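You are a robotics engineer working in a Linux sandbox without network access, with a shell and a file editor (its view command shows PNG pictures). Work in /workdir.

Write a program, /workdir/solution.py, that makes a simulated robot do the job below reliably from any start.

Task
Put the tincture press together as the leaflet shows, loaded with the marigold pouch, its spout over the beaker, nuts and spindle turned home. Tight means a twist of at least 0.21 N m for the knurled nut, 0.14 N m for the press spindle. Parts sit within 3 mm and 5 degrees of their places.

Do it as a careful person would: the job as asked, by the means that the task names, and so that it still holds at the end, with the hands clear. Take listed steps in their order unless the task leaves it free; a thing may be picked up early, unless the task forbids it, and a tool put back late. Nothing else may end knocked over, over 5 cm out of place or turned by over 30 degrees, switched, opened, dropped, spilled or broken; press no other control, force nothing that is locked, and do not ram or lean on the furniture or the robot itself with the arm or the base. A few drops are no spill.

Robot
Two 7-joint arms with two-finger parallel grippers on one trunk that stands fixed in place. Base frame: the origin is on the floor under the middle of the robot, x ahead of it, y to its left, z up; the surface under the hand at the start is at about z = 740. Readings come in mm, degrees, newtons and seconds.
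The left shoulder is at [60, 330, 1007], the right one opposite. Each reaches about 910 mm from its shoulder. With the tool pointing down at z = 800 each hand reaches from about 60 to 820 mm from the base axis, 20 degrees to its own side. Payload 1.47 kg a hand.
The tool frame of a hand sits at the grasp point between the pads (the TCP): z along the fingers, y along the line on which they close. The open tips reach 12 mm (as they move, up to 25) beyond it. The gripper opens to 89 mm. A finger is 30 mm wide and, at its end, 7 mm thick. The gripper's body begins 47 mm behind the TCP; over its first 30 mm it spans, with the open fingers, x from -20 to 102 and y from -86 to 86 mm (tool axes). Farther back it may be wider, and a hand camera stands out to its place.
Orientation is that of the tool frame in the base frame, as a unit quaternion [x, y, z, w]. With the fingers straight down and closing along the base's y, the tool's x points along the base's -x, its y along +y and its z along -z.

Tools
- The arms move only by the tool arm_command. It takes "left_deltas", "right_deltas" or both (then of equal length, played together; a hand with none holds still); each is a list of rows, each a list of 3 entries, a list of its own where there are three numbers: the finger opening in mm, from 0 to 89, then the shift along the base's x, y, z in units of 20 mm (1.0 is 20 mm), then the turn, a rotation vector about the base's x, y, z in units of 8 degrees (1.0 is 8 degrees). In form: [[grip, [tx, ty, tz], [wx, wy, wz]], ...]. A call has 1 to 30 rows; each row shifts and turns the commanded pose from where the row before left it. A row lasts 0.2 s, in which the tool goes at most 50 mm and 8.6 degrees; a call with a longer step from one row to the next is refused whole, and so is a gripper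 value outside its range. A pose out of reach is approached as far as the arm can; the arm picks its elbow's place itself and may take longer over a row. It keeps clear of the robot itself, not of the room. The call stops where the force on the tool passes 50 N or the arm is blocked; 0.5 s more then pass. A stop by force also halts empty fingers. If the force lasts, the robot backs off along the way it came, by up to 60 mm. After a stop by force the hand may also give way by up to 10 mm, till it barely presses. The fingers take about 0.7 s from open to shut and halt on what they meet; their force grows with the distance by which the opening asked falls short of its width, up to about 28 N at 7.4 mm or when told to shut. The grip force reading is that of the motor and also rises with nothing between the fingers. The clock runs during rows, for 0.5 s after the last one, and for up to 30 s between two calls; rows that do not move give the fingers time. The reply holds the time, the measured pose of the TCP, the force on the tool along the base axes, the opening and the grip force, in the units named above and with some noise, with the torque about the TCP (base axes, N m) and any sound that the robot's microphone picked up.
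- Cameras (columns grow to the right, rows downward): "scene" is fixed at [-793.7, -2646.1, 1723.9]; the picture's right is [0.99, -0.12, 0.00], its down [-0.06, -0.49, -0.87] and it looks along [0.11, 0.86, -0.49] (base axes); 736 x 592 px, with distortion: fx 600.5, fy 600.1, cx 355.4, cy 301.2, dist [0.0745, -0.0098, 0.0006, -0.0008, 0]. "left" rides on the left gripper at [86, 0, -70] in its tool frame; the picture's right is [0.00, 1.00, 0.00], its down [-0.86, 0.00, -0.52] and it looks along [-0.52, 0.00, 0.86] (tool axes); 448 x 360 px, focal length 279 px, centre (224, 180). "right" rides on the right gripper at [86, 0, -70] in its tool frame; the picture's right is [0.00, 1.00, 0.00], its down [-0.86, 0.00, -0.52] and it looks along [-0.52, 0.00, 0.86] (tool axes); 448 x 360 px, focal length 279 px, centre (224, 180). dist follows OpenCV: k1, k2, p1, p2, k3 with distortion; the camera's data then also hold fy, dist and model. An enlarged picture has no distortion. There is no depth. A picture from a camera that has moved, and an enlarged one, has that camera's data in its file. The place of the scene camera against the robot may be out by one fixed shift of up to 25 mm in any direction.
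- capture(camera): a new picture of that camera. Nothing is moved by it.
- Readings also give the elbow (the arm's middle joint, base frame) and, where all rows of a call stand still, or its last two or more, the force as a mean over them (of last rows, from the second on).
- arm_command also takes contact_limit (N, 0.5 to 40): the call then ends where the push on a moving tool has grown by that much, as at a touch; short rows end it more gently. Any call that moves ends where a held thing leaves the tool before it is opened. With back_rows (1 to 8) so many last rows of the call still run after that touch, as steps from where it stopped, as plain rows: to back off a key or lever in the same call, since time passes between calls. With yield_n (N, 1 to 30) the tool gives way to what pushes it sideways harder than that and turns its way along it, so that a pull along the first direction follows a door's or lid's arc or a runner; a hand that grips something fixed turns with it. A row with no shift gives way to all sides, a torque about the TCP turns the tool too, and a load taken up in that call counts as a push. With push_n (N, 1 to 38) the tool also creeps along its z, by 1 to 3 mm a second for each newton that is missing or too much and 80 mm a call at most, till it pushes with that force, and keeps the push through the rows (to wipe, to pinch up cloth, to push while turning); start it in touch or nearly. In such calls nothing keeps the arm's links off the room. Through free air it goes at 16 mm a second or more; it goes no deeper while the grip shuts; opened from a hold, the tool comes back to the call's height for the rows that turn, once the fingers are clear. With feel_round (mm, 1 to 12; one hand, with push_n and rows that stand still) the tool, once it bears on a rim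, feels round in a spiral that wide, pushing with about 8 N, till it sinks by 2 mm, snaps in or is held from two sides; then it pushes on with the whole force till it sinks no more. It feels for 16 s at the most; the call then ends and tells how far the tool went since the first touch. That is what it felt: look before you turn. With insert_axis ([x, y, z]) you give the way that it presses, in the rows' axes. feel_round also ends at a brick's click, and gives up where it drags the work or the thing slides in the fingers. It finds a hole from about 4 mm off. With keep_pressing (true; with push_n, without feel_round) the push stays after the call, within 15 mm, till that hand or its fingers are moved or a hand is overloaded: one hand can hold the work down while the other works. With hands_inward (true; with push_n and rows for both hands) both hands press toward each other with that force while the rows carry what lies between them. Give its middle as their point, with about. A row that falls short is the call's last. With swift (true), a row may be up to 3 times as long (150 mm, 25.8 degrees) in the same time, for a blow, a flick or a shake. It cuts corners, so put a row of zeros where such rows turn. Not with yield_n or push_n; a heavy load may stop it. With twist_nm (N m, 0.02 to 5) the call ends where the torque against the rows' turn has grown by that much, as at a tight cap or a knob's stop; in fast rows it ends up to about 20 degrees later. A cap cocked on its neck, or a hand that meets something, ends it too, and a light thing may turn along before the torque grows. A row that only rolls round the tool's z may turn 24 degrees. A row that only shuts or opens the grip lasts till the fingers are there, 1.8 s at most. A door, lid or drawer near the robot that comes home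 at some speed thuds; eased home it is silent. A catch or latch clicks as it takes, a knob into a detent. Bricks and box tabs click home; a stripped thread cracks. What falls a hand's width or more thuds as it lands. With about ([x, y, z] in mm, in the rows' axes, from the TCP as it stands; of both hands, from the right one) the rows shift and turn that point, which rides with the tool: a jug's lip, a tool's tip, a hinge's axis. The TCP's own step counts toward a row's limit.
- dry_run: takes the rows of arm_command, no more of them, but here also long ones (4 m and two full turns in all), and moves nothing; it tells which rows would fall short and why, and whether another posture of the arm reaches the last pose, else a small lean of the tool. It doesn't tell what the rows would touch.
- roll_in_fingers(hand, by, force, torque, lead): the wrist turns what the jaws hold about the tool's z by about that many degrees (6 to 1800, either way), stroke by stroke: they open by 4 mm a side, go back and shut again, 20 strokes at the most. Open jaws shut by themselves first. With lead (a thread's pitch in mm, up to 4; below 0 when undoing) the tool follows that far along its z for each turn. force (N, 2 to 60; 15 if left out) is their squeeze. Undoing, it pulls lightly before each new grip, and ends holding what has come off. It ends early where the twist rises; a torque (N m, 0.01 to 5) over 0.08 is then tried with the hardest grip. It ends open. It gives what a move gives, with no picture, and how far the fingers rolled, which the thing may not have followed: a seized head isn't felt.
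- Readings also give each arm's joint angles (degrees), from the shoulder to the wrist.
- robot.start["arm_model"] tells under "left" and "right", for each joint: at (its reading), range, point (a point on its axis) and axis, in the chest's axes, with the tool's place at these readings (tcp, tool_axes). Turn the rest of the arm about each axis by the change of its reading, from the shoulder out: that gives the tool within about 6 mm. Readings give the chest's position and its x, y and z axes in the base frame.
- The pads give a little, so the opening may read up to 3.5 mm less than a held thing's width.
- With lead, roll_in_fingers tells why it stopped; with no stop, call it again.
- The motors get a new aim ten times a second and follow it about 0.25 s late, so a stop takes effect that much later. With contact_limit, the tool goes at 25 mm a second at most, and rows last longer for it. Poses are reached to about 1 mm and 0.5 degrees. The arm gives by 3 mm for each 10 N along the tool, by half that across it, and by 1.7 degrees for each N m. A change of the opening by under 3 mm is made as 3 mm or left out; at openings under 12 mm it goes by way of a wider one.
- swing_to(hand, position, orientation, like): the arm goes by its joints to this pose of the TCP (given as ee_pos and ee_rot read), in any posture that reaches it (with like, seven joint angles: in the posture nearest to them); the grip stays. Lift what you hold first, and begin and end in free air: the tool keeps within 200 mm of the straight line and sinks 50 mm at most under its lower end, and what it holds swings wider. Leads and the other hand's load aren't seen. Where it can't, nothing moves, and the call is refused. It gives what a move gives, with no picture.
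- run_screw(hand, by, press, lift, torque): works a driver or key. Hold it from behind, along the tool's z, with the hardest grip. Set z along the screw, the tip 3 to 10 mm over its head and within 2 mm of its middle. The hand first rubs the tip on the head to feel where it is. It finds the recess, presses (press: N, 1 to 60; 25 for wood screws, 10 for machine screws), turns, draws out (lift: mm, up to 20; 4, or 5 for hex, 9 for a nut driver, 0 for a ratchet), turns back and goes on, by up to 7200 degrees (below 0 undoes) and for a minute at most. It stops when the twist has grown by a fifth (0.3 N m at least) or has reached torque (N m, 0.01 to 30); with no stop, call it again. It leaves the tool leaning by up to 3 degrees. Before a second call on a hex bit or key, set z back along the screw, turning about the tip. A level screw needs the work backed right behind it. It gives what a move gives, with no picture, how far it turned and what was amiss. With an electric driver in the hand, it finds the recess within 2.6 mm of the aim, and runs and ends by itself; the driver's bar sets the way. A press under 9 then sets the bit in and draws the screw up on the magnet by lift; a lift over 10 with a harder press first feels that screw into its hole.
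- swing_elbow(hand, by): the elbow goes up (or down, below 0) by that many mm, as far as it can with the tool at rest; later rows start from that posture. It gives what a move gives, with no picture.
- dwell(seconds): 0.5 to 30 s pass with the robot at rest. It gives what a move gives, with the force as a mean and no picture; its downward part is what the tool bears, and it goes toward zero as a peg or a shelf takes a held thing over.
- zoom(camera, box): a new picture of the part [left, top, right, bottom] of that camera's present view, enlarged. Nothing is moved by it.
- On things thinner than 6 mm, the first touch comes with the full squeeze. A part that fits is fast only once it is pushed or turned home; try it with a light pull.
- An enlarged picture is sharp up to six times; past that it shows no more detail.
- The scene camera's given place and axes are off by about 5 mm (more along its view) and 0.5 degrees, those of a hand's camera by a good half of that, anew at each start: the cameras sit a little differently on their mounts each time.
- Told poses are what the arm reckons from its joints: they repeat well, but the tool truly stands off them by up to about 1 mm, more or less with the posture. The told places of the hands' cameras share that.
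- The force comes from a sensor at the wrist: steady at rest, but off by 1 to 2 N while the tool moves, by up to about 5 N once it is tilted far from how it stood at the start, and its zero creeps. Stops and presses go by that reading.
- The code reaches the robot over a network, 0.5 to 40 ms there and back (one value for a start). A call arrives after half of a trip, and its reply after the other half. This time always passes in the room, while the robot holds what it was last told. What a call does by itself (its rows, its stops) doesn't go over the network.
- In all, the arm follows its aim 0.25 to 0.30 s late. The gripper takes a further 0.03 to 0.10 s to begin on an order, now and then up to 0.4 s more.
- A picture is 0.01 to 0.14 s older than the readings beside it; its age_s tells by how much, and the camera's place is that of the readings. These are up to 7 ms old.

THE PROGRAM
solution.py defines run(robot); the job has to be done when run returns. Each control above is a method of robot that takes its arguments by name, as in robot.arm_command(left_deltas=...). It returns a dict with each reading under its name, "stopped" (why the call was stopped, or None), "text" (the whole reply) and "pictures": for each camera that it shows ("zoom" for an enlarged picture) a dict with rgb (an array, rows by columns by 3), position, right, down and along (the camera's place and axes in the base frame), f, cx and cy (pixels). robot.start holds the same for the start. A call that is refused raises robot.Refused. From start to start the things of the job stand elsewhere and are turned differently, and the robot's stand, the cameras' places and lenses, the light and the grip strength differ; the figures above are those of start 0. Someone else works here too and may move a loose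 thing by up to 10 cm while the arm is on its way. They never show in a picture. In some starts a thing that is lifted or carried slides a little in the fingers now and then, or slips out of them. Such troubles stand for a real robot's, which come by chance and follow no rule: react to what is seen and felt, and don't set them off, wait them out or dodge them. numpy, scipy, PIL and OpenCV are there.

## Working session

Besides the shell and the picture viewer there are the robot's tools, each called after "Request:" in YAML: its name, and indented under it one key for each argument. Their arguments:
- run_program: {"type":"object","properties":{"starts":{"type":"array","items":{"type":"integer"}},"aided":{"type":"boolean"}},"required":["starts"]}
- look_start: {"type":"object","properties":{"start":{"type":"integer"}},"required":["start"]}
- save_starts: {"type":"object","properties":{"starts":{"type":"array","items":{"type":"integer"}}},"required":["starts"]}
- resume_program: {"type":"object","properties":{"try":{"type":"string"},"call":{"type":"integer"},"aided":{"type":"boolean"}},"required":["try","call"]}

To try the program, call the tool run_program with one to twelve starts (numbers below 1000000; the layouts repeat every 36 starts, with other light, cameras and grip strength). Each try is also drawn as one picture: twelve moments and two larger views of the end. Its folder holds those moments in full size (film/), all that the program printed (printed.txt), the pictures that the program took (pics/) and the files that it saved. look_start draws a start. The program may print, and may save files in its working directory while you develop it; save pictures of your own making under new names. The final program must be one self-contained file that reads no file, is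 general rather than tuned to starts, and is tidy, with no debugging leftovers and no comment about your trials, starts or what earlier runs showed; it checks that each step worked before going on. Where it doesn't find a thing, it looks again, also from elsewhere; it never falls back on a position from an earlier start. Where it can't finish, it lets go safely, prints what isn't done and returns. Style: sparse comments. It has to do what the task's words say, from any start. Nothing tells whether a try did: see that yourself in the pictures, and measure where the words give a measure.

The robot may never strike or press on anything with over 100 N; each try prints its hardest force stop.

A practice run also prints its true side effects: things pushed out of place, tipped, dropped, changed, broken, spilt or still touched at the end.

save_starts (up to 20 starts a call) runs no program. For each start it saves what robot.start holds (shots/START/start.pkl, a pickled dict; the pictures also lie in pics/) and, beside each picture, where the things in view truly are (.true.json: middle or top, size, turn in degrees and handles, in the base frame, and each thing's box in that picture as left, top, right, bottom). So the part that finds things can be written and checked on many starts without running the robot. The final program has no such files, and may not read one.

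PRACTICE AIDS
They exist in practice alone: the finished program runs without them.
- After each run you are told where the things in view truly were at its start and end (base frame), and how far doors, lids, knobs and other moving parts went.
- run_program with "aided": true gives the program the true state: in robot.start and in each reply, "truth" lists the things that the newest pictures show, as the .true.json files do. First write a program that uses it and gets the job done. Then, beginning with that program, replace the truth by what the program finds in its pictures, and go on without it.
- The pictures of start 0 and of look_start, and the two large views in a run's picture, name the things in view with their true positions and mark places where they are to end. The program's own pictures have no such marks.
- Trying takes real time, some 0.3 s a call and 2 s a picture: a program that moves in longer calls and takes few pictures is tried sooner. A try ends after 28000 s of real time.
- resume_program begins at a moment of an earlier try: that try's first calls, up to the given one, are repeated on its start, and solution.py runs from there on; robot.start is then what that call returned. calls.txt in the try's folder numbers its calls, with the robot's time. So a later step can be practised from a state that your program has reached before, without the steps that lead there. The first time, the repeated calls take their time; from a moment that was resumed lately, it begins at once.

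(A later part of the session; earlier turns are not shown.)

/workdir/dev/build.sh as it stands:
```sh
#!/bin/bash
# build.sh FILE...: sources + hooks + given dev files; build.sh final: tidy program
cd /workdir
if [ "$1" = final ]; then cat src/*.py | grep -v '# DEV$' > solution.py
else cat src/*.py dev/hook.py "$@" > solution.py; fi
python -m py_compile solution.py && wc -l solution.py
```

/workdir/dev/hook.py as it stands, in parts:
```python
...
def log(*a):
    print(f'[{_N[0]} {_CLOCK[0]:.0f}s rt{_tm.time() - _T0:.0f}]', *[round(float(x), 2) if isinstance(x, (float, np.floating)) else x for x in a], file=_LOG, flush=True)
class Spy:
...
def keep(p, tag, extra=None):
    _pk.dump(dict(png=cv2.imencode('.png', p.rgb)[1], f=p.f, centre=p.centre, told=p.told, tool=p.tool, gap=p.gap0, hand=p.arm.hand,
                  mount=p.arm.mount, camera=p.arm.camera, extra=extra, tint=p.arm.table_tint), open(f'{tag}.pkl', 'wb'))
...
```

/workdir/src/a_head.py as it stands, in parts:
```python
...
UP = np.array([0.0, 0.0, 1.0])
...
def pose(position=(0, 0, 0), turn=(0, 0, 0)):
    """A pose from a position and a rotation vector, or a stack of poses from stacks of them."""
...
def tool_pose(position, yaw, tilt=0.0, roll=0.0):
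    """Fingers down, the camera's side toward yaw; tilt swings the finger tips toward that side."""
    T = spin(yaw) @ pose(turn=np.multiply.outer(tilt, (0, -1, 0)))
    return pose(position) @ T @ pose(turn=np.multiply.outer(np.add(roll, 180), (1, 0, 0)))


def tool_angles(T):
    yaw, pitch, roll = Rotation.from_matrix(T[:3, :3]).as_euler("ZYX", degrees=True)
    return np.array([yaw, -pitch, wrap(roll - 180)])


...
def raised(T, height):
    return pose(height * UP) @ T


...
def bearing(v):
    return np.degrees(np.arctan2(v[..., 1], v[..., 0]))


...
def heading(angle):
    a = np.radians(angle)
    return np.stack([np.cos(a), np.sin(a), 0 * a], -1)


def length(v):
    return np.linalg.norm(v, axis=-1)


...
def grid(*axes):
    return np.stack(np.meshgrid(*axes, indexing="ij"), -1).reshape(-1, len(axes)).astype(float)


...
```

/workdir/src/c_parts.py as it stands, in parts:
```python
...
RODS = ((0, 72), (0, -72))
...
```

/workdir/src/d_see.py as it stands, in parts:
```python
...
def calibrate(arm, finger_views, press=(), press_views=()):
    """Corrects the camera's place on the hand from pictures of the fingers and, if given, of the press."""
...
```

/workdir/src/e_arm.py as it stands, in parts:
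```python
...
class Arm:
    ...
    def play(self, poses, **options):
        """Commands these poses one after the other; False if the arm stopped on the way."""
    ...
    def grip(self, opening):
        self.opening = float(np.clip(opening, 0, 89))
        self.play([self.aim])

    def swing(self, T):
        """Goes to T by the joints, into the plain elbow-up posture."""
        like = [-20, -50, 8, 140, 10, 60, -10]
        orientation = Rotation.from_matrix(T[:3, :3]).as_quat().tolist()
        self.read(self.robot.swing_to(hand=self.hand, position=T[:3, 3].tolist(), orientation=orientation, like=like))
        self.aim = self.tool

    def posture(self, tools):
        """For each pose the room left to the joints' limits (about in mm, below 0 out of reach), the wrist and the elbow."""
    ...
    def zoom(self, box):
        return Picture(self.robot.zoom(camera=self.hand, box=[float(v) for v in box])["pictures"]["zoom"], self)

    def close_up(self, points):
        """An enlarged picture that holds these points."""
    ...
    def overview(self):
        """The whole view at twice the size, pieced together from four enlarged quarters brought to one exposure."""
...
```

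View /tmp/a.png

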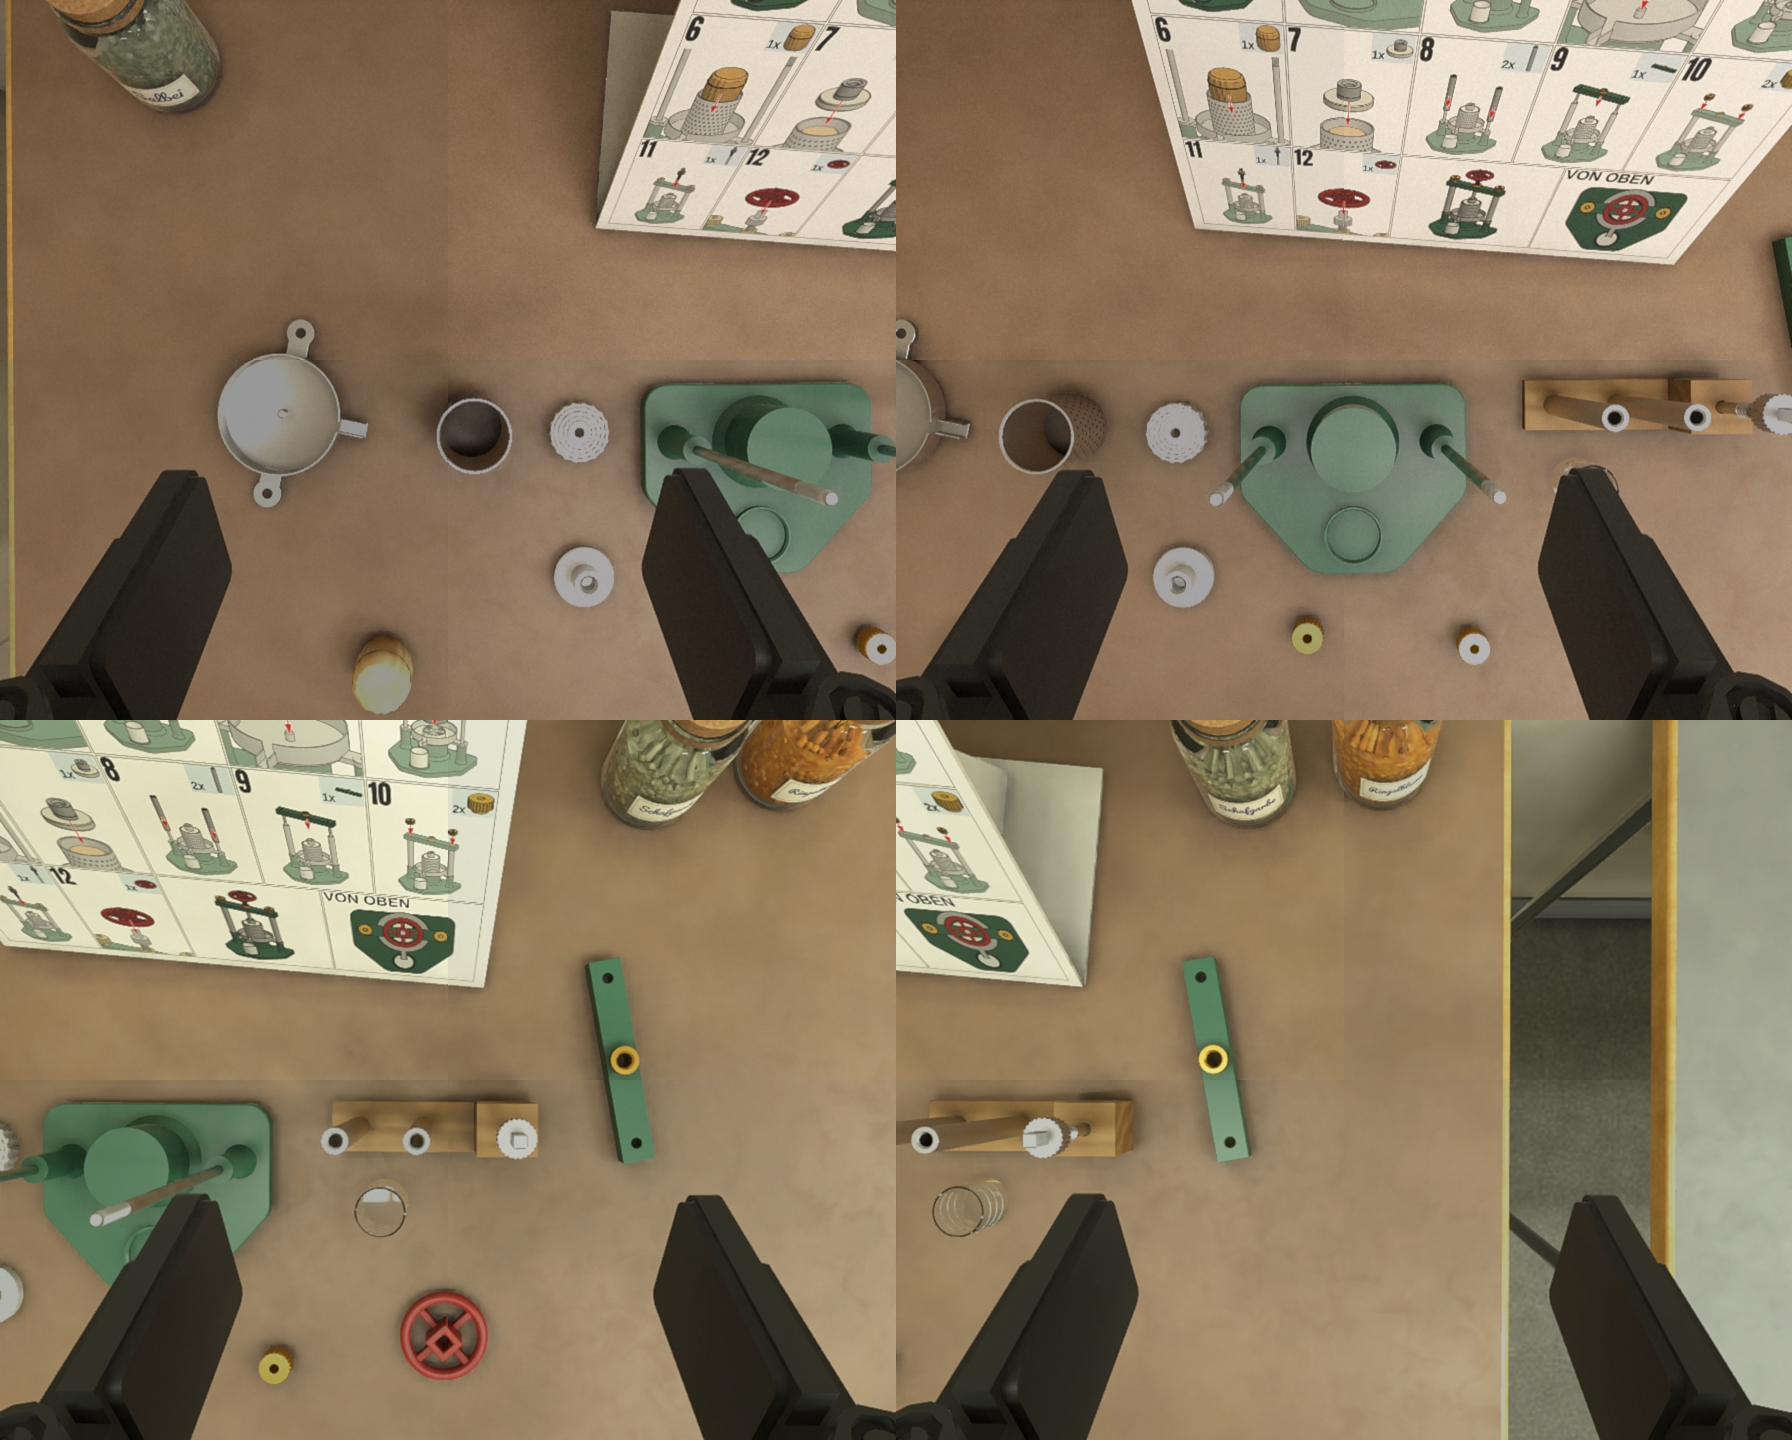

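```bash
cd /workdir && cat dev/base.py dev/exp.py dev/exp2.py; tail -n 60 runs/017_start4/solution.py; cat runs/017_start4/log.txt 2>/dev/null | cut -c1-170 | head -120; ls runs/017_start4
```

```text
import numpy as np, pickle, json
from PIL import Image
from scipy.spatial.transform import Rotation as R

def down(yaw=0, pitch=0):
    return R.from_euler('z',yaw,degrees=True)*R.from_euler('y',-pitch,degrees=True)*R.from_quat([0,1,0,0])

class B:
    def __init__(s,robot):
        s.r=robot; s.st=dict(robot.start); s.grip={'left':89,'right':89}; s.n=0
    def upd(s,r):
        s.st.update(r); return r
    def pos(s,h): return np.array(s.st[h+'_ee_pos'],float)
    def rot(s,h): return R.from_quat(s.st[h+'_ee_rot'])
    def move(s,h,p=None,q=None,grip=None,step=40,**kw):
        p0,q0=s.pos(h),s.rot(h)
        p=p0 if p is None else np.array(p,float); q=q0 if q is None else q
        if grip is not None: s.grip[h]=grip
        d=p-p0; w=(q*q0.inv()).as_rotvec(degrees=True)
        n=int(max(1,np.ceil(np.linalg.norm(d)/step),np.ceil(np.linalg.norm(w)/8)))
        rows=[[s.grip[h],list(d/n/20),list(w/n/8)]]*n
        while rows:
            r=s.upd(s.r.arm_command(**{h+'_deltas':rows[:30]},**kw)); rows=rows[30:]
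            if r['stopped']: print('stopped',r['stopped']); break
        return r
    def proj(s,pic,P):
        d=np.array(P,float)-pic['position']
        z=d@pic['along']
        return np.array([pic['cx']+pic['f']*(d@pic['right'])/z,pic['cy']+pic['f']*(d@pic['down'])/z])

CAM_P=np.array([86,0,-70.]); CAM_A=np.array([-0.517,0,0.856]); CAM_D=np.array([-0.856,0,-0.517])
def view(b,h,P,q,dist,size,tag,via=1080,v=0.0,log=[]):
    P=np.array(P,float)
    a=CAM_A+v*CAM_D; a/=np.linalg.norm(a)
    p=P-q.apply(a)*dist-q.apply(CAM_P)
    if via:
        c=b.pos(h); b.move(h,[c[0],c[1],max(via,c[2])]) if c[2]<via-5 else None
        goto(b,h,[p[0],p[1],max(via,p[2])],q)
    b.move(h,p,q)
    shot(b,h,P,size,tag)
def goto(b,h,p,q):
    d=np.array(p)-b.pos(h)
    w=(q*b.rot(h).inv()).as_rotvec(degrees=True)
    if np.linalg.norm(w)>60:
        try:
            b.upd(b.r.swing_to(hand=h,position=list(map(float,p)),orientation=list(map(float,q.as_quat()))))
        except Exception as e: print('swing',e)
    b.move(h,p,q)
def shot(b,h,P,size,tag):
    q=b.rot(h); C=b.pos(h)+q.apply(CAM_P); d=q.inv().apply(np.array(P)-C)
    z=d@CAM_A; u=224+279.1*d[1]/z; v=180+279.1*(d@CAM_D)/z
    w=min(448,max(75,279.1*size/z)); hh=w*360/448
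    l=np.clip(u-w/2,0,448-w); t=np.clip(v-hh/2,0,360-hh)
    r=b.r.zoom(camera=h,box=[int(l),int(t),int(l+w),int(t+hh)])
    pic=dict(r['pictures']['zoom']); pic['ee_pos']=b.pos(h); pic['ee_rot']=b.rot(h).as_quat(); pic['joints']=b.st[h+'_joint angles']; pic['hand']=h; pic['gap']=b.st[h+'_finger_gap']
    pickle.dump(pic,open(f'{tag}.pkl','wb'))
    print(tag,b.pos(h),b.st[h+'_joint angles'])
def ori(yaw,tilt): return down(yaw+180,-tilt)
class X(B):
    def __init__(s,robot,start=None):
        B.__init__(s,robot)
        s.A={h:Arm(start or robot.start,h) for h in('left','right')}
    def sw(s,h,p,q):
        j,e=s.A[h].ik(np.array(p,float),q.as_matrix(),[0,0,0,110,0,70,0])
        return s.upd(s.r.swing_to(hand=h,position=list(map(float,p)),orientation=list(map(float,q.as_quat())),like=list(map(float,j))))
    def rows(s,h,rows,tag='',**kw):
        r=s.upd(s.r.arm_command(**{h+'_deltas':[[float(g),[float(x)/20 for x in d],[float(x)/8 for x in w]] for g,d,w in rows]},**kw))
        s.show(h,tag,r); return r
    def show(s,h,tag,r):
        e=(s.rot(h)*R.from_quat([1,0,0,0]).inv()).as_euler("ZYX",degrees=True).round(2).tolist()
        extra=[l for l in r['text'].split('\n') if not l.startswith(('left_','right_','clock','chest','left joints','right joints'))]
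        print(tag,r['clock'],r[h+'_ee_pos'],e,'F',r[h+'_contact_force'],'T',r[h+'_wrist_torque'],'g',r[h+'_finger_gap'],r[h+'_grasp_force'],extra)
    def fine(s,h,p,q,n=3):
        for i in range(n):
            d=np.array(p)-s.pos(h); w=(q*s.rot(h).inv()).as_rotvec(degrees=True)
            s.rows(h,[(s.grip[h],d,w)],'fine')
Z=[0,0,0]
def keep(b,h,box,tag):
    if box is None: pic=dict(b.r.capture(camera=h)['pictures'][h])
    else: pic=dict(b.r.zoom(camera=h,box=box)['pictures']['zoom'])
    pic['ee_pos']=b.pos(h); pic['ee_rot']=b.rot(h).as_quat(); pic['joints']=b.st[h+'_joint angles']; pic['hand']=h; pic['gap']=b.st[h+'_finger_gap']
    pickle.dump(pic,open(f'{tag}.pkl','wb'))
def aim(P,q,dist,v=0):
    a=CAM_A+v*CAM_D; a/=np.linalg.norm(a)
    return np.array(P,float)-q.apply(a)*dist-q.apply(CAM_P)
LOG=open('log.txt','w')
_p=print
def print(*a): _p(*a,file=LOG,flush=True)
def tip(g): return 12+55*np.cos(np.arcsin((35.465-(88.9-g)/2)/55))-42.04
def hd(a): return np.array([np.cos(np.radians(a)),np.sin(np.radians(a))])
AX=np.array([508.,70])
def pick(b,h,xy,ztip,w,yaw,op=None,top=1040):
    op=op or min(89,w+25); q=ori(yaw,0)
    b.sw(h,[*xy,1040],q); b.move(h,[*xy,ztip+tip(w)+30],q,grip=op); b.fine(h,[*xy,ztip+tip(w)],q,2)
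    b.rows(h,[(op,Z,Z)]*3,'tare')
    b.grip[h]=0; b.rows(h,[(0,Z,Z)],'close'); b.rows(h,[(0,Z,Z)]*3,'still')
    b.move(h,[*xy,top],q); b.rows(h,[(0,Z,Z)]*3,'lifted'); keep(b,h,None,f'p{b.n}_held'); b.n+=1
def descend(b,h,dz,lim=4,step=2,**kw):
    while dz>0:
        n=int(min(30,np.ceil(dz/step))); r=b.rows(h,[(b.grip[h],[0,0,-step],Z)]*n,'down',contact_limit=lim,**kw); dz-=n*step
        if r['stopped']: break
    b.rows(h,[(b.grip[h],Z,Z)]*3,'still')
def place(b,h,xy,z0,dz,yaw,op,top=1040,step=2):
    q=ori(yaw,0); b.move(h,[*xy,top],q); b.move(h,[*xy,z0],q); b.fine(h,[*xy,z0],q,2); keep(b,h,None,f'p{b.n}_hover'); b.n+=1
    descend(b,h,dz,step=step); keep(b,h,None,f'p{b.n}_down'); b.n+=1
    if op:
        b.grip[h]=op; b.rows(h,[(op,Z,Z)],'open'); b.move(h,[*xy,1060]); keep(b,h,None,f'p{b.n}_after'); b.n+=1
def park(b,h):
    sg=1 if h=='left' else -1
    b.sw(h,[350,450*sg,1080],ori(20*sg,0))
def truth(b,h,name,xy):
    r=b.r.capture(camera=h); L=[t for t in r.get('truth',[]) if name in t['name']]
    L.sort(key=lambda t:np.hypot(*(np.array(t['centre'][:2])-xy)))
    print('truth',name,[(t['centre'],t['yaw'],t['tilt'],t['foot_top_z']) for t in L]); return L[0] if L else None
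def pick(b,h,name,xy,ztip,w,yaw,op=None,top=1040,tilt=0,off=lambda t:0):
    op=op or min(89,w+25); q=ori(yaw,tilt); zt=q.apply([0,0,tip(w)]); xy=np.array(xy,float)
    b.sw(h,[*xy,1040],q); b.move(h,np.r_[xy,ztip+60]-zt,q,grip=op)
    t=truth(b,h,name,xy); xy=np.array(t['centre'][:2])+off(t)
    b.move(h,np.r_[xy,ztip+5]-zt,q); b.fine(h,np.r_[xy,ztip]-zt,q,2)
    b.grip[h]=0; b.rows(h,[(0,Z,Z)],'close'); b.rows(h,[(0,Z,Z)]*3,'still')
    b.move(h,np.r_[xy-zt[:2],top],q); b.rows(h,[(0,Z,Z)]*3,'lifted'); keep(b,h,None,f'p{b.n}_held'); b.n+=1
    truth(b,h,name,xy)
    return -zt[:2]
def place(b,h,xy,z0,dz,yaw,op,top=1040,step=2,tilt=0,w=18):
    q=ori(yaw,tilt); xy=xy-q.apply([0,0,tip(w)])[:2]; b.move(h,[*xy,top],q); b.move(h,[*xy,z0],q); b.fine(h,[*xy,z0],q,2); keep(b,h,None,f'p{b.n}_hover'); b.n+=1
    descend(b,h,dz,step=step); keep(b,h,None,f'p{b.n}_down'); b.n+=1
    if op:
        b.grip[h]=op; b.rows(h,[(op,Z,Z)],'open'); b.move(h,[*xy,1040]); keep(b,h,None,f'p{b.n}_after'); b.n+=1
    pickle.dump(pic,open(f'{tag}.pkl','wb'))
def aim(P,q,dist,v=0):
    a=CAM_A+v*CAM_D; a/=np.linalg.norm(a)
    return np.array(P,float)-q.apply(a)*dist-q.apply(CAM_P)
LOG=open('log.txt','w')
_p=print
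def print(*a): _p(*a,file=LOG,flush=True)
def tip(g): return 12+55*np.cos(np.arcsin((35.465-(88.9-g)/2)/55))-42.04
def hd(a): return np.array([np.cos(np.radians(a)),np.sin(np.radians(a))])
AX=np.array([508.,70])
def pick(b,h,xy,ztip,w,yaw,op=None,top=1040):
    op=op or min(89,w+25); q=ori(yaw,0)
    b.sw(h,[*xy,1040],q); b.move(h,[*xy,ztip+tip(w)+30],q,grip=op); b.fine(h,[*xy,ztip+tip(w)],q,2)
    b.rows(h,[(op,Z,Z)]*3,'tare')
    b.grip[h]=0; b.rows(h,[(0,Z,Z)],'close'); b.rows(h,[(0,Z,Z)]*3,'still')
    b.move(h,[*xy,top],q); b.rows(h,[(0,Z,Z)]*3,'lifted'); keep(b,h,None,f'p{b.n}_held'); b.n+=1
def descend(b,h,dz,lim=4,step=2,**kw):
    while dz>0:
        n=int(min(30,np.ceil(dz/step))); r=b.rows(h,[(b.grip[h],[0,0,-step],Z)]*n,'down',contact_limit=lim,**kw); dz-=n*step
        if r['stopped']: break
    b.rows(h,[(b.grip[h],Z,Z)]*3,'still')
def place(b,h,xy,z0,dz,yaw,op,top=1040,step=2):
    q=ori(yaw,0); b.move(h,[*xy,top],q); b.move(h,[*xy,z0],q); b.fine(h,[*xy,z0],q,2); keep(b,h,None,f'p{b.n}_hover'); b.n+=1
    descend(b,h,dz,step=step); keep(b,h,None,f'p{b.n}_down'); b.n+=1
    if op:
        b.grip[h]=op; b.rows(h,[(op,Z,Z)],'open'); b.move(h,[*xy,1060]); keep(b,h,None,f'p{b.n}_after'); b.n+=1
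def park(b,h):
    sg=1 if h=='left' else -1
    b.sw(h,[350,450*sg,1080],ori(20*sg,0))
def truth(b,h,name,xy):
    r=b.r.capture(camera=h); L=[t for t in r.get('truth',[]) if name in t['name']]
    L.sort(key=lambda t:np.hypot(*(np.array(t['centre'][:2])-xy)))
    print('truth',name,[(t['centre'],t['yaw'],t['tilt'],t['foot_top_z']) for t in L]); return L[0] if L else None
def pick(b,h,name,xy,ztip,w,yaw,op=None,top=1040,tilt=0,off=lambda t:0):
    op=op or min(89,w+25); q=ori(yaw,tilt); zt=q.apply([0,0,tip(w)]); xy=np.array(xy,float)
    b.sw(h,[*xy,1040],q); b.move(h,np.r_[xy,ztip+60]-zt,q,grip=op)
    t=truth(b,h,name,xy); xy=np.array(t['centre'][:2])+off(t)
    b.move(h,np.r_[xy,ztip+5]-zt,q); b.fine(h,np.r_[xy,ztip]-zt,q,2)
    b.grip[h]=0; b.rows(h,[(0,Z,Z)],'close'); b.rows(h,[(0,Z,Z)]*3,'still')
    b.move(h,np.r_[xy-zt[:2],top],q); b.rows(h,[(0,Z,Z)]*3,'lifted'); keep(b,h,None,f'p{b.n}_held'); b.n+=1
    truth(b,h,name,xy)
    return -zt[:2]
def place(b,h,xy,z0,dz,yaw,op,top=1040,step=2,tilt=0,w=18):
    q=ori(yaw,tilt); xy=xy-q.apply([0,0,tip(w)])[:2]; b.move(h,[*xy,top],q); b.move(h,[*xy,z0],q); b.fine(h,[*xy,z0],q,2); keep(b,h,None,f'p{b.n}_hover'); b.n+=1
    descend(b,h,dz,step=step); keep(b,h,None,f'p{b.n}_down'); b.n+=1
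    if op:
        b.grip[h]=op; b.rows(h,[(op,Z,Z)],'open'); b.move(h,[*xy,1040]); keep(b,h,None,f'p{b.n}_after'); b.n+=1
def run(robot):
    b=X(robot)
    park(b,'left')
    print('beaker'); pick(b,'right','beaker',(607,14),762,42,0); place(b,'right',AX+[-80.2,0],820,30,90,60); park(b,'right')
    print('pan'); pick(b,'left','pan',(420,395),744.5,5,-114,op=22,off=lambda t:62*hd(t['yaw']+90)); place(b,'left',AX+[50.5,0],990,180,-90,22,step=4)
    print('drain'); pick(b,'left','drain',(649,544),743,52,0); place(b,'left',AX,850,30,-55,64)
    print('basket'); pick(b,'left','basket',(381,225),784,58,0); place(b,'left',AX,890,35,-55,72)
    print('pouch'); pick(b,'left','pouch',(537,264),770,48,0); place(b,'left',AX,925,50,-55,62); park(b,'left')
    print('pp'); pick(b,'right','pressing',(326,-75),750,24,0); place(b,'right',AX,905,35,55,34)
    print('tube'); pick(b,'right','tube',(538,-105),842,18,20,top=1090,tilt=20); place(b,'right',AX+[0,72],1075,160,45,34,top=1090,step=4,tilt=20)
    print('tube'); pick(b,'right','tube',(538,-160),842,18,0,top=1100); place(b,'right',AX+[0,-72],1080,165,0,34,top=1100,step=4)
    print('bar'); pick(b,'right','crossbar',(374,-218),744,28,105); place(b,'right',AX,987,60,90,44)
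    print('nut'); pick(b,'right','nut',(558,-62),746,27,90); place(b,'right',AX+[0,-72],990,15,90,0,step=1)
beaker
truth beaker [([607.0, 14.0, 759.0], 12.0, 0, [740.0, 778.0])]
fine 11.9 [606.8, 14.3, 786.1] [0.11, -0.0, 0.34] F [-0.3, -0.5, -0.1] T [0.07, -0.05, 0.0] g 66.9 0.0 []
fine 12.6 [607.1, 14.1, 785.1] [0.11, 0.23, -0.23] F [-0.3, 0.3, 0.0] T [-0.04, -0.05, 0.0] g 66.9 0.2 []
close 15.1 [607.2, 14.1, 785.1] [0.11, 0.23, -0.23] F [-0.1, 0.1, -0.1] T [0.0, -0.02, 0.0] g 40.7 27.2 []
still 16.3 [607.2, 14.1, 785.1] [0.11, 0.23, -0.23] F [-0.1, 0.0, 0.0] T [0.01, -0.01, 0.01] g 40.7 28.3 []
lifted 19.4 [606.9, 13.6, 1039.5] [0.11, -0.11, -0.0] F [-0.2, 0.0, -0.5] T [-0.01, -0.03, 0.0] g 40.7 27.8 []
truth beaker [([607.0, 14.0, 1014.0], 12.0, 1, [994.0, 1033.0])]
fine 25.0 [427.8, 69.7, 820.0] [89.84, 0.08, 0.24] F [0.0, -0.1, -0.2] T [0.01, 0.0, 0.0] g 40.7 27.1 []
fine 25.8 [427.7, 69.7, 819.8] [90.32, 0.08, 0.24] F [-0.2, -0.3, -0.6] T [0.04, -0.02, 0.01] g 40.7 27.8 []
down 29.1 [428.1, 69.7, 798.8] [90.32, 0.08, 0.08] F [-0.2, 0.0, -0.2] T [0.02, -0.03, 0.0] g 40.7 27.8 ["stopped in row 13 (right hand): the force on the tool changed by
still 30.2 [428.2, 69.7, 798.9] [90.32, 0.08, 0.08] F [-0.2, 0.1, 0.0] T [-0.02, -0.03, 0.0] g 40.7 27.7 []
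open 31.2 [427.0, 70.1, 799.0] [90.32, -0.32, -0.0] F [0.0, 0.1, -0.3] T [-0.02, 0.0, 0.0] g 60.0 0.1 []
pan
truth pan [([372.0, 417.0, 750.0], -114.0, 0, [740.0, 760.0])]
fine 42.6 [428.3, 391.3, 769.3] [-114.4, -0.19, -0.12] F [0.0, -0.4, 0.3] T [0.05, 0.0, 0.0] g 21.7 0.3 []
fine 43.3 [427.9, 392.2, 769.1] [-113.92, -0.1, -0.06] F [-0.3, -2.0, 2.6] T [0.11, -0.01, 0.01] g 21.3 0.0 []
close 44.5 [428.3, 392.4, 769.0] [-113.99, -0.1, -0.06] F [0.4, -0.3, 3.5] T [-0.07, -0.01, -0.03] g 4.9 26.9 []
still 45.7 [427.9, 392.1, 769.0] [-113.92, -0.1, -0.06] F [0.3, -1.2, 2.7] T [0.11, -0.12, -0.02] g 4.9 26.7 []
lifted 49.0 [428.8, 392.5, 1039.8] [-113.92, 0.06, -0.1] F [0.3, -0.2, -1.8] T [-0.02, -0.03, -0.01] g 4.9 26.8 []
truth pan [([374.0, 417.0, 1020.0], -114.0, 0, [1010.0, 1031.0])]
fine 54.9 [558.0, 69.7, 989.9] [-90.16, -0.41, -0.24] F [-0.3, -0.4, -1.8] T [0.05, -0.14, 0.0] g 4.9 26.1 []
fine 55.6 [558.3, 70.9, 990.2] [-90.16, 0.08, 0.24] F [-0.4, -0.3, -2.0] T [0.04, -0.15, 0.0] g 4.9 26.5 []
down 57.3 [557.9, 70.2, 978.7] [-90.16, 0.16, -0.0] F [-1.8, -0.5, -1.9] T [0.13, -0.04, -0.06] g 4.9 26.3 ["stopped in row 5 (left hand): the force on the tool changed b
still 58.4 [557.9, 70.1, 978.9] [-90.32, 0.16, -0.0] F [-2.3, -0.9, -2.0] T [0.14, -0.03, -0.08] g 4.9 27.1 []
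open 59.4 [559.0, 70.1, 979.0] [-89.84, 0.24, 0.08] F [-0.2, -0.4, 0.1] T [0.05, -0.03, 0.0] g 22.0 0.0 []
drain
truth drain [([649.0, 544.0, 746.0], -3.0, 0, [740.0, 752.0])]
fine 65.7 [648.8, 544.2, 764.6] [-0.12, 0.34, -0.23] F [-0.1, -0.3, 0.4] T [0.05, -0.02, -0.01] g 76.4 0.2 []
fine 66.5 [648.7, 544.2, 764.7] [0.0, -0.23, -0.34] F [0.0, -0.3, 0.3] T [0.04, 0.01, 0.0] g 76.4 0.1 []
close 68.2 [649.3, 544.2, 764.8] [-0.11, -0.34, 0.0] F [-0.1, -0.3, 0.1] T [0.05, -0.01, -0.01] g 52.1 27.7 []
still 69.3 [649.3, 544.2, 764.9] [-0.11, -0.34, 0.0] F [-0.1, -0.3, 0.3] T [0.04, 0.0, -0.01] g 52.1 28.2 []
lifted 72.6 [649.0, 543.6, 1040.0] [-0.11, 0.11, -0.23] F [-0.1, -0.4, -0.1] T [0.05, 0.0, -0.02] g 52.1 28.0 []
truth drain [([649.0, 543.0, 1021.0], -4.0, 0, [1015.0, 1028.0])]
fine 79.0 [507.6, 70.3, 850.0] [-55.03, 0.15, -0.21] F [0.0, -0.3, 0.1] T [0.04, 0.0, 0.0] g 52.1 27.7 []
fine 80.6 [507.9, 69.2, 850.0] [-55.03, -0.2, 0.11] F [-0.3, -0.3, 0.0] T [0.04, -0.04, 0.0] g 52.1 27.0 []
down 83.9 [508.3, 68.8, 826.5] [-55.03, -0.05, 0.15] F [0.1, -0.2, 0.5] T [0.05, -0.02, 0.0] g 52.1 27.2 ["stopped in row 14 (left hand): the force on the tool changed by
still 85.0 [508.2, 68.8, 826.5] [-55.03, -0.1, 0.31] F [0.0, -0.1, 0.2] T [0.03, -0.01, -0.01] g 52.1 27.9 []
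open 86.0 [508.2, 68.8, 826.5] [-55.03, -0.1, 0.31] F [-0.1, -0.2, 0.2] T [0.03, -0.01, -0.01] g 63.8 0.1 []
basket
truth basket [([381.0, 225.0, 771.0], 169.0, 0, [740.0, 802.0])]
fine 92.9 [381.0, 225.5, 805.5] [0.11, 0.23, 0.0] F [-0.2, -0.6, 0.3] T [0.08, -0.02, -0.01] g 82.8 0.1 []
fine 93.7 [380.8, 225.3, 805.3] [-0.34, -0.34, -0.11] F [0.0, -0.6, 0.2] T [0.09, 0.0, 0.0] g 82.8 0.0 []
close 95.4 [381.1, 225.2, 805.4] [-0.34, -0.46, -0.11] F [-0.5, -1.2, 3.0] T [0.04, 0.04, -0.01] g 57.4 27.7 []
still 96.6 [381.1, 225.2, 805.4] [-0.34, -0.46, -0.11] F [-0.2, -0.8, 3.9] T [0.23, -0.05, 0.0] g 57.4 28.1 []
lifted 99.7 [381.1, 224.7, 1039.3] [0.11, 0.11, 0.0] F [-0.1, -0.6, -0.9] T [0.09, -0.01, -0.01] g 57.4 27.9 []
truth basket [([381.0, 224.0, 1005.0], 170.0, 0, [974.0, 1036.0])]
fine 103.9 [507.9, 70.4, 888.4] [-54.92, 0.21, 0.15] F [-0.2, -0.3, -0.7] T [0.04, -0.03, -0.01] g 57.4 27.6 []
fine 104.6 [507.7, 69.6, 890.4] [-55.44, -0.51, 0.01] F [-0.3, -0.4, -1.2] T [0.05, -0.03, -0.01] g 57.4 27.6 []
down 108.0 [507.6, 69.6, 867.5] [-55.28, -0.46, -0.15] F [0.0, -0.5, 0.5] T [0.05, -0.02, 0.0] g 57.4 27.4 ["stopped in row 14 (left hand): the force on the tool changed 
still 109.1 [507.6, 69.6, 867.5] [-55.44, -0.46, -0.14] F [0.0, -0.5, 0.3] T [0.06, -0.02, -0.01] g 57.4 27.9 []
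open 110.1 [507.6, 69.6, 867.5] [-55.44, -0.46, -0.14] F [-0.3, -0.5, 0.2] T [0.07, -0.04, -0.01] g 71.8 0.0 []
pouch
truth pouch [([537.0, 264.0, 761.0], 75.0, 0, [740.0, 782.0])]
fine 118.1 [536.7, 264.1, 793.0] [0.23, 0.11, 0.0] F [-0.1, -0.4, 0.2] T [0.06, -0.01, -0.01] g 71.8 0.0 []
fine 118.9 [537.1, 264.3, 792.8] [-0.34, 0.11, -0.0] F [-0.2, -0.4, 0.4] T [0.06, -0.02, -0.01] g 71.8 0.0 []
close 120.6 [537.2, 264.6, 793.0] [-0.34, 0.11, -0.0] F [-0.2, -0.4, 0.3] T [0.05, -0.04, 0.0] g 46.4 26.8 []
still 121.8 [537.2, 264.6, 793.0] [-0.34, 0.11, -0.0] F [-0.1, -0.3, 0.4] T [0.03, -0.03, 0.0] g 46.4 27.4 []
lifted 124.9 [537.6, 263.8, 1040.0] [-0.34, -0.23, 0.0] F [-0.3, -0.2, -0.6] T [0.02, -0.04, 0.0] g 46.4 27.5 []
truth pouch [([537.0, 263.0, 1008.0], 75.0, 0, [987.0, 1029.0])]
fine 129.0 [507.6, 70.5, 924.3] [-55.03, -0.05, -0.1] F [-0.3, -0.3, -0.5] T [0.04, -0.04, -0.01] g 46.4 28.1 []
fine 129.8 [508.5, 70.2, 925.1] [-55.03, -0.05, -0.1] F [-0.2, -0.3, -0.5] T [0.03, -0.03, -0.01] g 46.4 27.6 []
down 134.5 [508.3, 70.3, 887.7] [-55.03, -0.05, -0.1] F [0.0, -0.4, 0.5] T [0.06, -0.07, 0.0] g 46.4 27.3 ["stopped in row 21 (left hand): the force on the tool changed b
still 136.5 [508.4, 70.3, 887.7] [-55.03, -0.05, -0.1] F [-0.3, -0.2, 0.5] T [0.06, -0.07, -0.01] g 46.4 27.5 []
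open 137.5 [508.2, 70.2, 886.5] [-55.03, -0.05, -0.1] F [-0.2, -0.2, 0.3] T [0.02, -0.03, -0.01] g 62.3 0.0 []
pp
truth pressing [([326.0, -75.0, 752.0], -142.0, 0, [740.0, 764.0])]
fine 148.4 [325.8, -74.5, 774.4] [-0.11, 0.0, 0.23] F [0.0, -0.2, -0.4] T [0.02, 0.01, 0.0] g 49.0 0.1 []
fine 149.2 [326.3, -75.7, 775.6] [-0.11, -0.11, 0.23] F [-0.4, 0.1, -0.4] T [-0.02, -0.05, 0.0] g 49.0 0.0 []
close 150.4 [326.8, -74.7, 775.5] [-0.23, -0.12, -0.23] F [-0.3, 0.0, -0.4] T [-0.04, -0.06, -0.01] g 23.6 28.1 []
still 151.6 [326.8, -74.7, 775.5] [-0.23, -0.12, -0.23] F [0.1, -0.1, -0.4] T [0.03, -0.01, 0.0] g 23.6 28.0 []
lifted 154.7 [325.4, -75.4, 1039.5] [-0.23, -0.12, -0.23] F [0.1, -0.3, -1.0] T [0.04, 0.02, 0.0] g 23.6 27.4 []
truth pressing [([325.0, -75.0, 1016.0], -142.0, 0, [1004.0, 1028.0])]
fine 160.5 [508.7, 69.9, 903.6] [55.18, 0.2, 0.11] F [-0.2, 0.0, -1.2] T [-0.01, -0.03, 0.0] g 23.6 27.9 []
fine 161.3 [508.6, 70.0, 904.5] [54.77, 0.1, 0.05] F [-0.3, -0.2, -1.2] T [0.04, -0.04, 0.0] g 23.6 27.9 []
down 163.8 [508.2, 70.1, 891.5] [54.77, 0.1, 0.05] F [-0.3, -0.2, 0.4] T [0.01, -0.04, 0.0] g 23.6 27.9 ["stopped in row 10 (right hand): the force on the tool changed by
still 164.9 [508.2, 70.1, 891.5] [54.77, 0.1, 0.05] F [-0.5, -0.2, 0.3] T [0.01, -0.07, 0.0] g 23.6 28.0 []
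open 165.9 [507.7, 69.3, 891.7] [54.77, 0.1, 0.05] F [-0.4, 0.0, -0.1] T [-0.01, -0.07, 0.0] g 33.8 0.0 []
tube
truth tube [([538.0, -105.0, 804.0], -90.0, 0, [748.0, 860.0]), ([538.0, -160.0, 804.0], -90.0, 0, [748.0, 860.0])]
fine 172.2 [529.4, -107.8, 865.1] [20.35, -19.87, -0.06] F [0.6, 0.2, -0.1] T [-0.04, 0.04, 0.0] g 43.3 0.1 []
fine 172.9 [530.2, -107.8, 865.3] [19.93, -20.29, -0.3] F [0.2, 0.3, 0.1] T [-0.06, 0.01, -0.02] g 43.3 0.0 []
close 174.1 [530.3, -107.8, 865.5] [19.93, -20.29, -0.3] F [0.1, 0.3, 0.0] T [-0.05, 0.0, -0.02] g 16.7 28.0 []
still 175.3 [530.3, -107.8, 865.5] [19.93, -20.29, -0.3] F [0.3, 0.4, 0.0] T [-0.05, 0.02, -0.01] g 16.7 27.9 []
lifted 178.2 [529.5, -107.7, 1089.9] [19.76, -20.0, 0.02] F [0.1, -0.1, -1.7] T [0.01, 0.0, 0.0] g 16.7 28.1 []
truth tube [([537.0, -105.0, 1028.0], -92.0, 0, [972.0, 1084.0]), ([538.0, -160.0, 804.0], -90.0, 0, [748.0, 860.0])]
fine 181.8 [501.4, 135.7, 1074.1] [44.59, -19.67, 0.02] F [0.4, -0.2, -1.6] T [0.0, 0.05, 0.01] g 16.7 27.4 []
fine 182.6 [502.5, 136.2, 1074.8] [45.22, -20.32, -0.36] F [0.2, -0.3, -1.3] T [0.0, 0.03, 0.01] g 16.7 28.1 []
down 189.2 [502.1, 136.0, 954.6] [45.22, -20.32, -0.36] F [0.2, 0.6, -1.7] T [-0.1, 0.01, -0.02] g 16.7 27.7 []
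down 191.9 [502.8, 136.5, 920.5] [45.2, -20.36, -0.24] F [0.5, -0.1, 0.0] T [0.02, 0.05, 0.02] g 16.7 28.0 ["stopped in row 10 (right hand): the force on the tool changed
still 193.1 [502.8, 136.5, 920.5] [45.2, -20.36, -0.24] F [0.2, -0.4, 0.1] T [0.06, 0.01, 0.03] g 16.7 28.3 []
open 194.1 [501.9, 136.4, 920.6] [45.2, -20.36, -0.24] F [0.4, 0.0, 0.3] T [-0.03, 0.06, 0.01] g 34.6 0.0 []
tube
truth tube [([538.0, -160.0, 804.0], -90.0, 0, [748.0, 860.0]), ([508.0, 142.0, 859.0], -67.0, 0, [803.0, 915.0])]
fine 199.8 [537.5, -159.5, 867.1] [0.11, -0.34, -0.0] F [-0.4, -0.1, -0.5] T [0.02, -0.06, 0.0] g 43.3 0.1 []
fine 200.6 [538.3, -160.6, 866.6] [0.11, 0.34, -0.34] F [-0.1, 0.0, -0.4] T [0.0, -0.03, 0.0] g 43.3 0.0 []
close 201.8 [538.4, -160.5, 866.8] [0.11, 0.34, -0.34] F [-0.3, 0.2, -0.6] T [-0.01, -0.05, 0.0] g 17.9 27.6 []
still 203.0 [538.4, -160.5, 866.8] [0.11, 0.34, -0.34] F [-0.1, 0.1, -0.4] T [0.01, -0.03, 0.0] g 17.9 28.3 []
lifted 206.1 [537.0, -159.5, 1100.6] [-0.34, 0.0, 0.46] F [-0.1, -0.1, -1.7] T [0.01, -0.01, 0.0] g 17.9 28.1 []
truth tube [([538.0, -158.0, 1038.0], -90.0, 1, [981.0, 1094.0]), ([508.0, 142.0, 859.0], -67.0, 0, [803.0, 915.0])]
fine 209.4 [507.6, -1.7, 1080.2] [-0.11, 0.23, -0.11] F [0.3, 0.0, -1.6] T [-0.01, 0.05, 0.0] g 17.9 28.4 []
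fine 210.2 [507.8, -1.9, 1079.5] [0.34, 0.11, 0.34] F [-0.2, -0.4, -1.7] T [0.05, -0.03, 0.0] g 17.9 27.4 []
down 216.8 [508.7, -1.5, 959.4] [0.46, -0.34, 0.11] F [0.0, 0.1, -1.9] T [-0.02, 0.0, 0.0] g 17.9 27.8 []
down 219.7 [508.7, -1.6, 921.9] [0.46, -0.34, 0.23] F [-0.1, -0.3, -0.4] T [0.04, 0.01, 0.0] g 17.9 28.1 ["stopped in row 12 (right hand): the force on the tool changed b
still 220.9 [508.7, -1.6, 921.9] [0.46, -0.34, 0.23] F [-0.1, -0.3, -0.1] T [0.05, 0.0, 0.0] g 17.9 27.9 []
open 221.9 [508.7, -1.6, 921.9] [0.46, -0.34, 0.23] F [0.1, -0.3, -0.5] T [0.04, 0.0, 0.0] g 33.4 0.0 []
bar
truth crossbar [([374.0, -218.0, 752.0], 105.0, 0, [740.0, 764.0])]
fine 229.8 [373.9, -218.6, 768.6] [104.95, -0.18, 0.14] F [-0.1, -0.1, -0.3] T [0.0, -0.02, 0.0] g 53.6 0.2 []
fine 230.6 [374.2, -217.5, 768.4] [104.95, -0.18, 0.14] F [0.1, -0.1, -0.4] T [0.0, 0.02, 0.0] g 53.6 0.0 []
close 231.8 [373.5, -217.8, 768.4] [104.95, 0.11, -0.23] F [-0.1, -0.4, -0.5] T [0.05, -0.01, 0.0] g 28.1 27.8 []
still 233.0 [373.6, -217.8, 768.1] [104.95, 0.04, -0.32] F [0.0, -0.4, -0.3] T [-0.07, 0.0, -0.01] g 28.1 27.9 []
lifted 236.1 [374.3, -217.6, 1040.2] [104.95, -0.09, 0.07] F [-0.3, -0.1, -2.3] T [0.01, -0.04, -0.01] g 28.1 28.6 []
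truth crossbar [([374.0, -218.0, 1024.0], 105.0, 0, [1012.0, 1037.0])]
fine 240.1 [507.5, 70.4, 986.5] [90.16, -0.0, 0.32] F [-0.3, -0.3, -2.2] T [0.05, -0.05, 0.0] g 28.1 27.9 []
fine 240.9 [508.3, 70.2, 986.6] [90.16, 0.08, -0.08] F [-0.3, -0.1, -2.5] T [0.0, -0.04, 0.0] g 28.1 27.6 []
down 246.4 [508.4, 70.1, 943.0] [90.16, 0.08, -0.08] F [-0.4, 0.0, -2.0] T [0.02, -0.08, -0.01] g 28.1 28.3 ["stopped in row 25 (right hand): the force on the tool change
still 247.6 [508.5, 70.2, 943.4] [90.16, 0.16, -0.16] F [-0.4, -0.1, -2.1] T [0.01, -0.05, 0.0] g 28.1 27.8 []
open 248.6 [507.7, 69.7, 943.1] [90.16, 0.16, -0.16] F [-0.1, 0.0, -0.3] T [0.0, -0.01, 0.0] g 43.7 0.0 []
nut
calls.txt
film
film.png
log.txt
p0_held.pkl
p10_down.pkl
p11_after.pkl
p12_held.pkl
p13_hover.pkl
p14_down.pkl
p15_after.pkl
p16_held.pkl
p17_hover.pkl
p18_down.pkl
p19_after.pkl
p1_hover.pkl
p20_held.pkl
p21_hover.pkl
p22_down.pkl
p23_after.pkl
p24_held.pkl
p25_hover.pkl
p26_down.pkl
p27_after.pkl
p28_held.pkl
p29_hover.pkl
p2_down.pkl
p30_down.pkl
p31_after.pkl
p32_held.pkl
p33_hover.pkl
p34_down.pkl
p35_after.pkl
p36_held.pkl
p37_hover.pkl
p38_down.pkl
p3_after.pkl
p4_held.pkl
p5_hover.pkl
p6_down.pkl
p7_after.pkl
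p8_held.pkl
p9_hover.pkl
pics
printed.txt
solution.py
```

```bash
cd /workdir && cat > dev/collect2.py <<'E'
def glide(arm, T):
    a, b = tool_angles(arm.aim), tool_angles(T)
    n = int(max(length(T[:3, 3] - arm.aim[:3, 3]) / 45, length(b - a) / 8)) + 2
    arm.play([tool_pose(arm.aim[:3, 3] + s * (T[:3, 3] - arm.aim[:3, 3]), *(a + s * (b - a))) for s in np.r_[np.linspace(0, 1, n)[1:], 1]])
def run(robot):
    robot = Spy(robot)
    arms = [Arm(robot, h) for h in ('left', 'right')]
    for arm in arms:
        arm.play([raised(arm.aim, max(0, 1100 - arm.aim[2, 3]))])
        arm.swing(tool_pose((410, 390 * arm.side, 1130), 0, 31))
    things = {}
    def note():
        for t in robot.truth or []: things[t['name'], round(t['centre'][0] / 9), round(t['centre'][1] / 9)] = t
    for t in robot.start['truth']: things[t['name'], round(t['centre'][0] / 9), round(t['centre'][1] / 9)] = t
    for arm in arms:
        F = []
        for g in (15, 45, 89):
            arm.grip(g)
            for k, box in enumerate([[0, 206, 192, 360], [256, 206, 448, 360]] if g == 89 else [[114, 183, 334, 360]]):
                F.append(arm.zoom(box)); keep(F[-1], f'{arm.hand}_f{g}{k}')
        calibrate(arm, F)
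        for k, (x, y) in enumerate(((410, 390), (690, 390), (690, 130), (410, 130))):
            arm.play([tool_pose((x, y * arm.side, 1130), 0, 31)] * 2); keep(arm.overview(), f'{arm.hand}_s{k}'); note()
        t = [t for t in things.values() if t['name'] == 'press spindle'][0]; axis = np.array([t['centre'][0] - 30, t['centre'][1] + 300, 740.])
        out = bearing(axis - arm.shoulder)
        for k, rel in enumerate((-60, 60)):
            for back in range(0, 200, 10):
                T = tool_pose(axis * (1, 1, 0) + 1120 * UP - 38 * heading(out + rel) - (20 + back) * heading(out), out + rel, 31)
                if arm.posture(T[None])[0][0] > 5: break
            glide(arm, T)
            keep(arm.close_up(axis + grid((-120, 56), (-104, 104), [14])), f'{arm.hand}_v{k}0')
            for j, (x, y) in enumerate(RODS):
                keep(arm.close_up(axis + grid((-12, 12), (y - 12, y + 12), (170, 212))), f'{arm.hand}_v{k}{j + 1}')
        for n, t in enumerate(list(things.values())):
            c = np.array(t['centre'])
            if t['name'] in ('leaflet', 'press base') or c[1] * arm.side < 0 or 'jar' in t['name']: continue
            arm.swing(tool_pose((410, 390 * arm.side, 1130), 0, 31))
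            out = bearing(c - arm.shoulder)
            for k, (rel, tilt) in enumerate(((-50, 30), (0, 10), (60, 0))):
                T = tool_pose((0, 0, 0), out + rel, tilt); cam = T @ arm.camera
                d = (c[2] - 1010 - cam[2, 3]) / cam[2, 2]
                T[:3, 3] = c - cam[:3, 3] - d * cam[:3, 2]
                for back in range(0, 160, 10):
                    if arm.posture(T[None])[0][0] > 5: break
                    T = pose(-10 * heading(out)) @ T
                else: continue
                glide(arm, T)
                r = max(t['size'][:2]) / 2 + 8; r = 95 if 'pan' in t['name'] else r
                keep(arm.close_up(c + grid((-r, r), (-r, r), (-t['size'][2] / 2, t['size'][2] / 2))), f'{arm.hand}_c{n}_{k}', t)
        arm.swing(tool_pose((330, 420 * arm.side, 1130), 0, 20))
    log('done')
E
dev/build.sh dev/collect2.py
```

```text
847 solution.py
```

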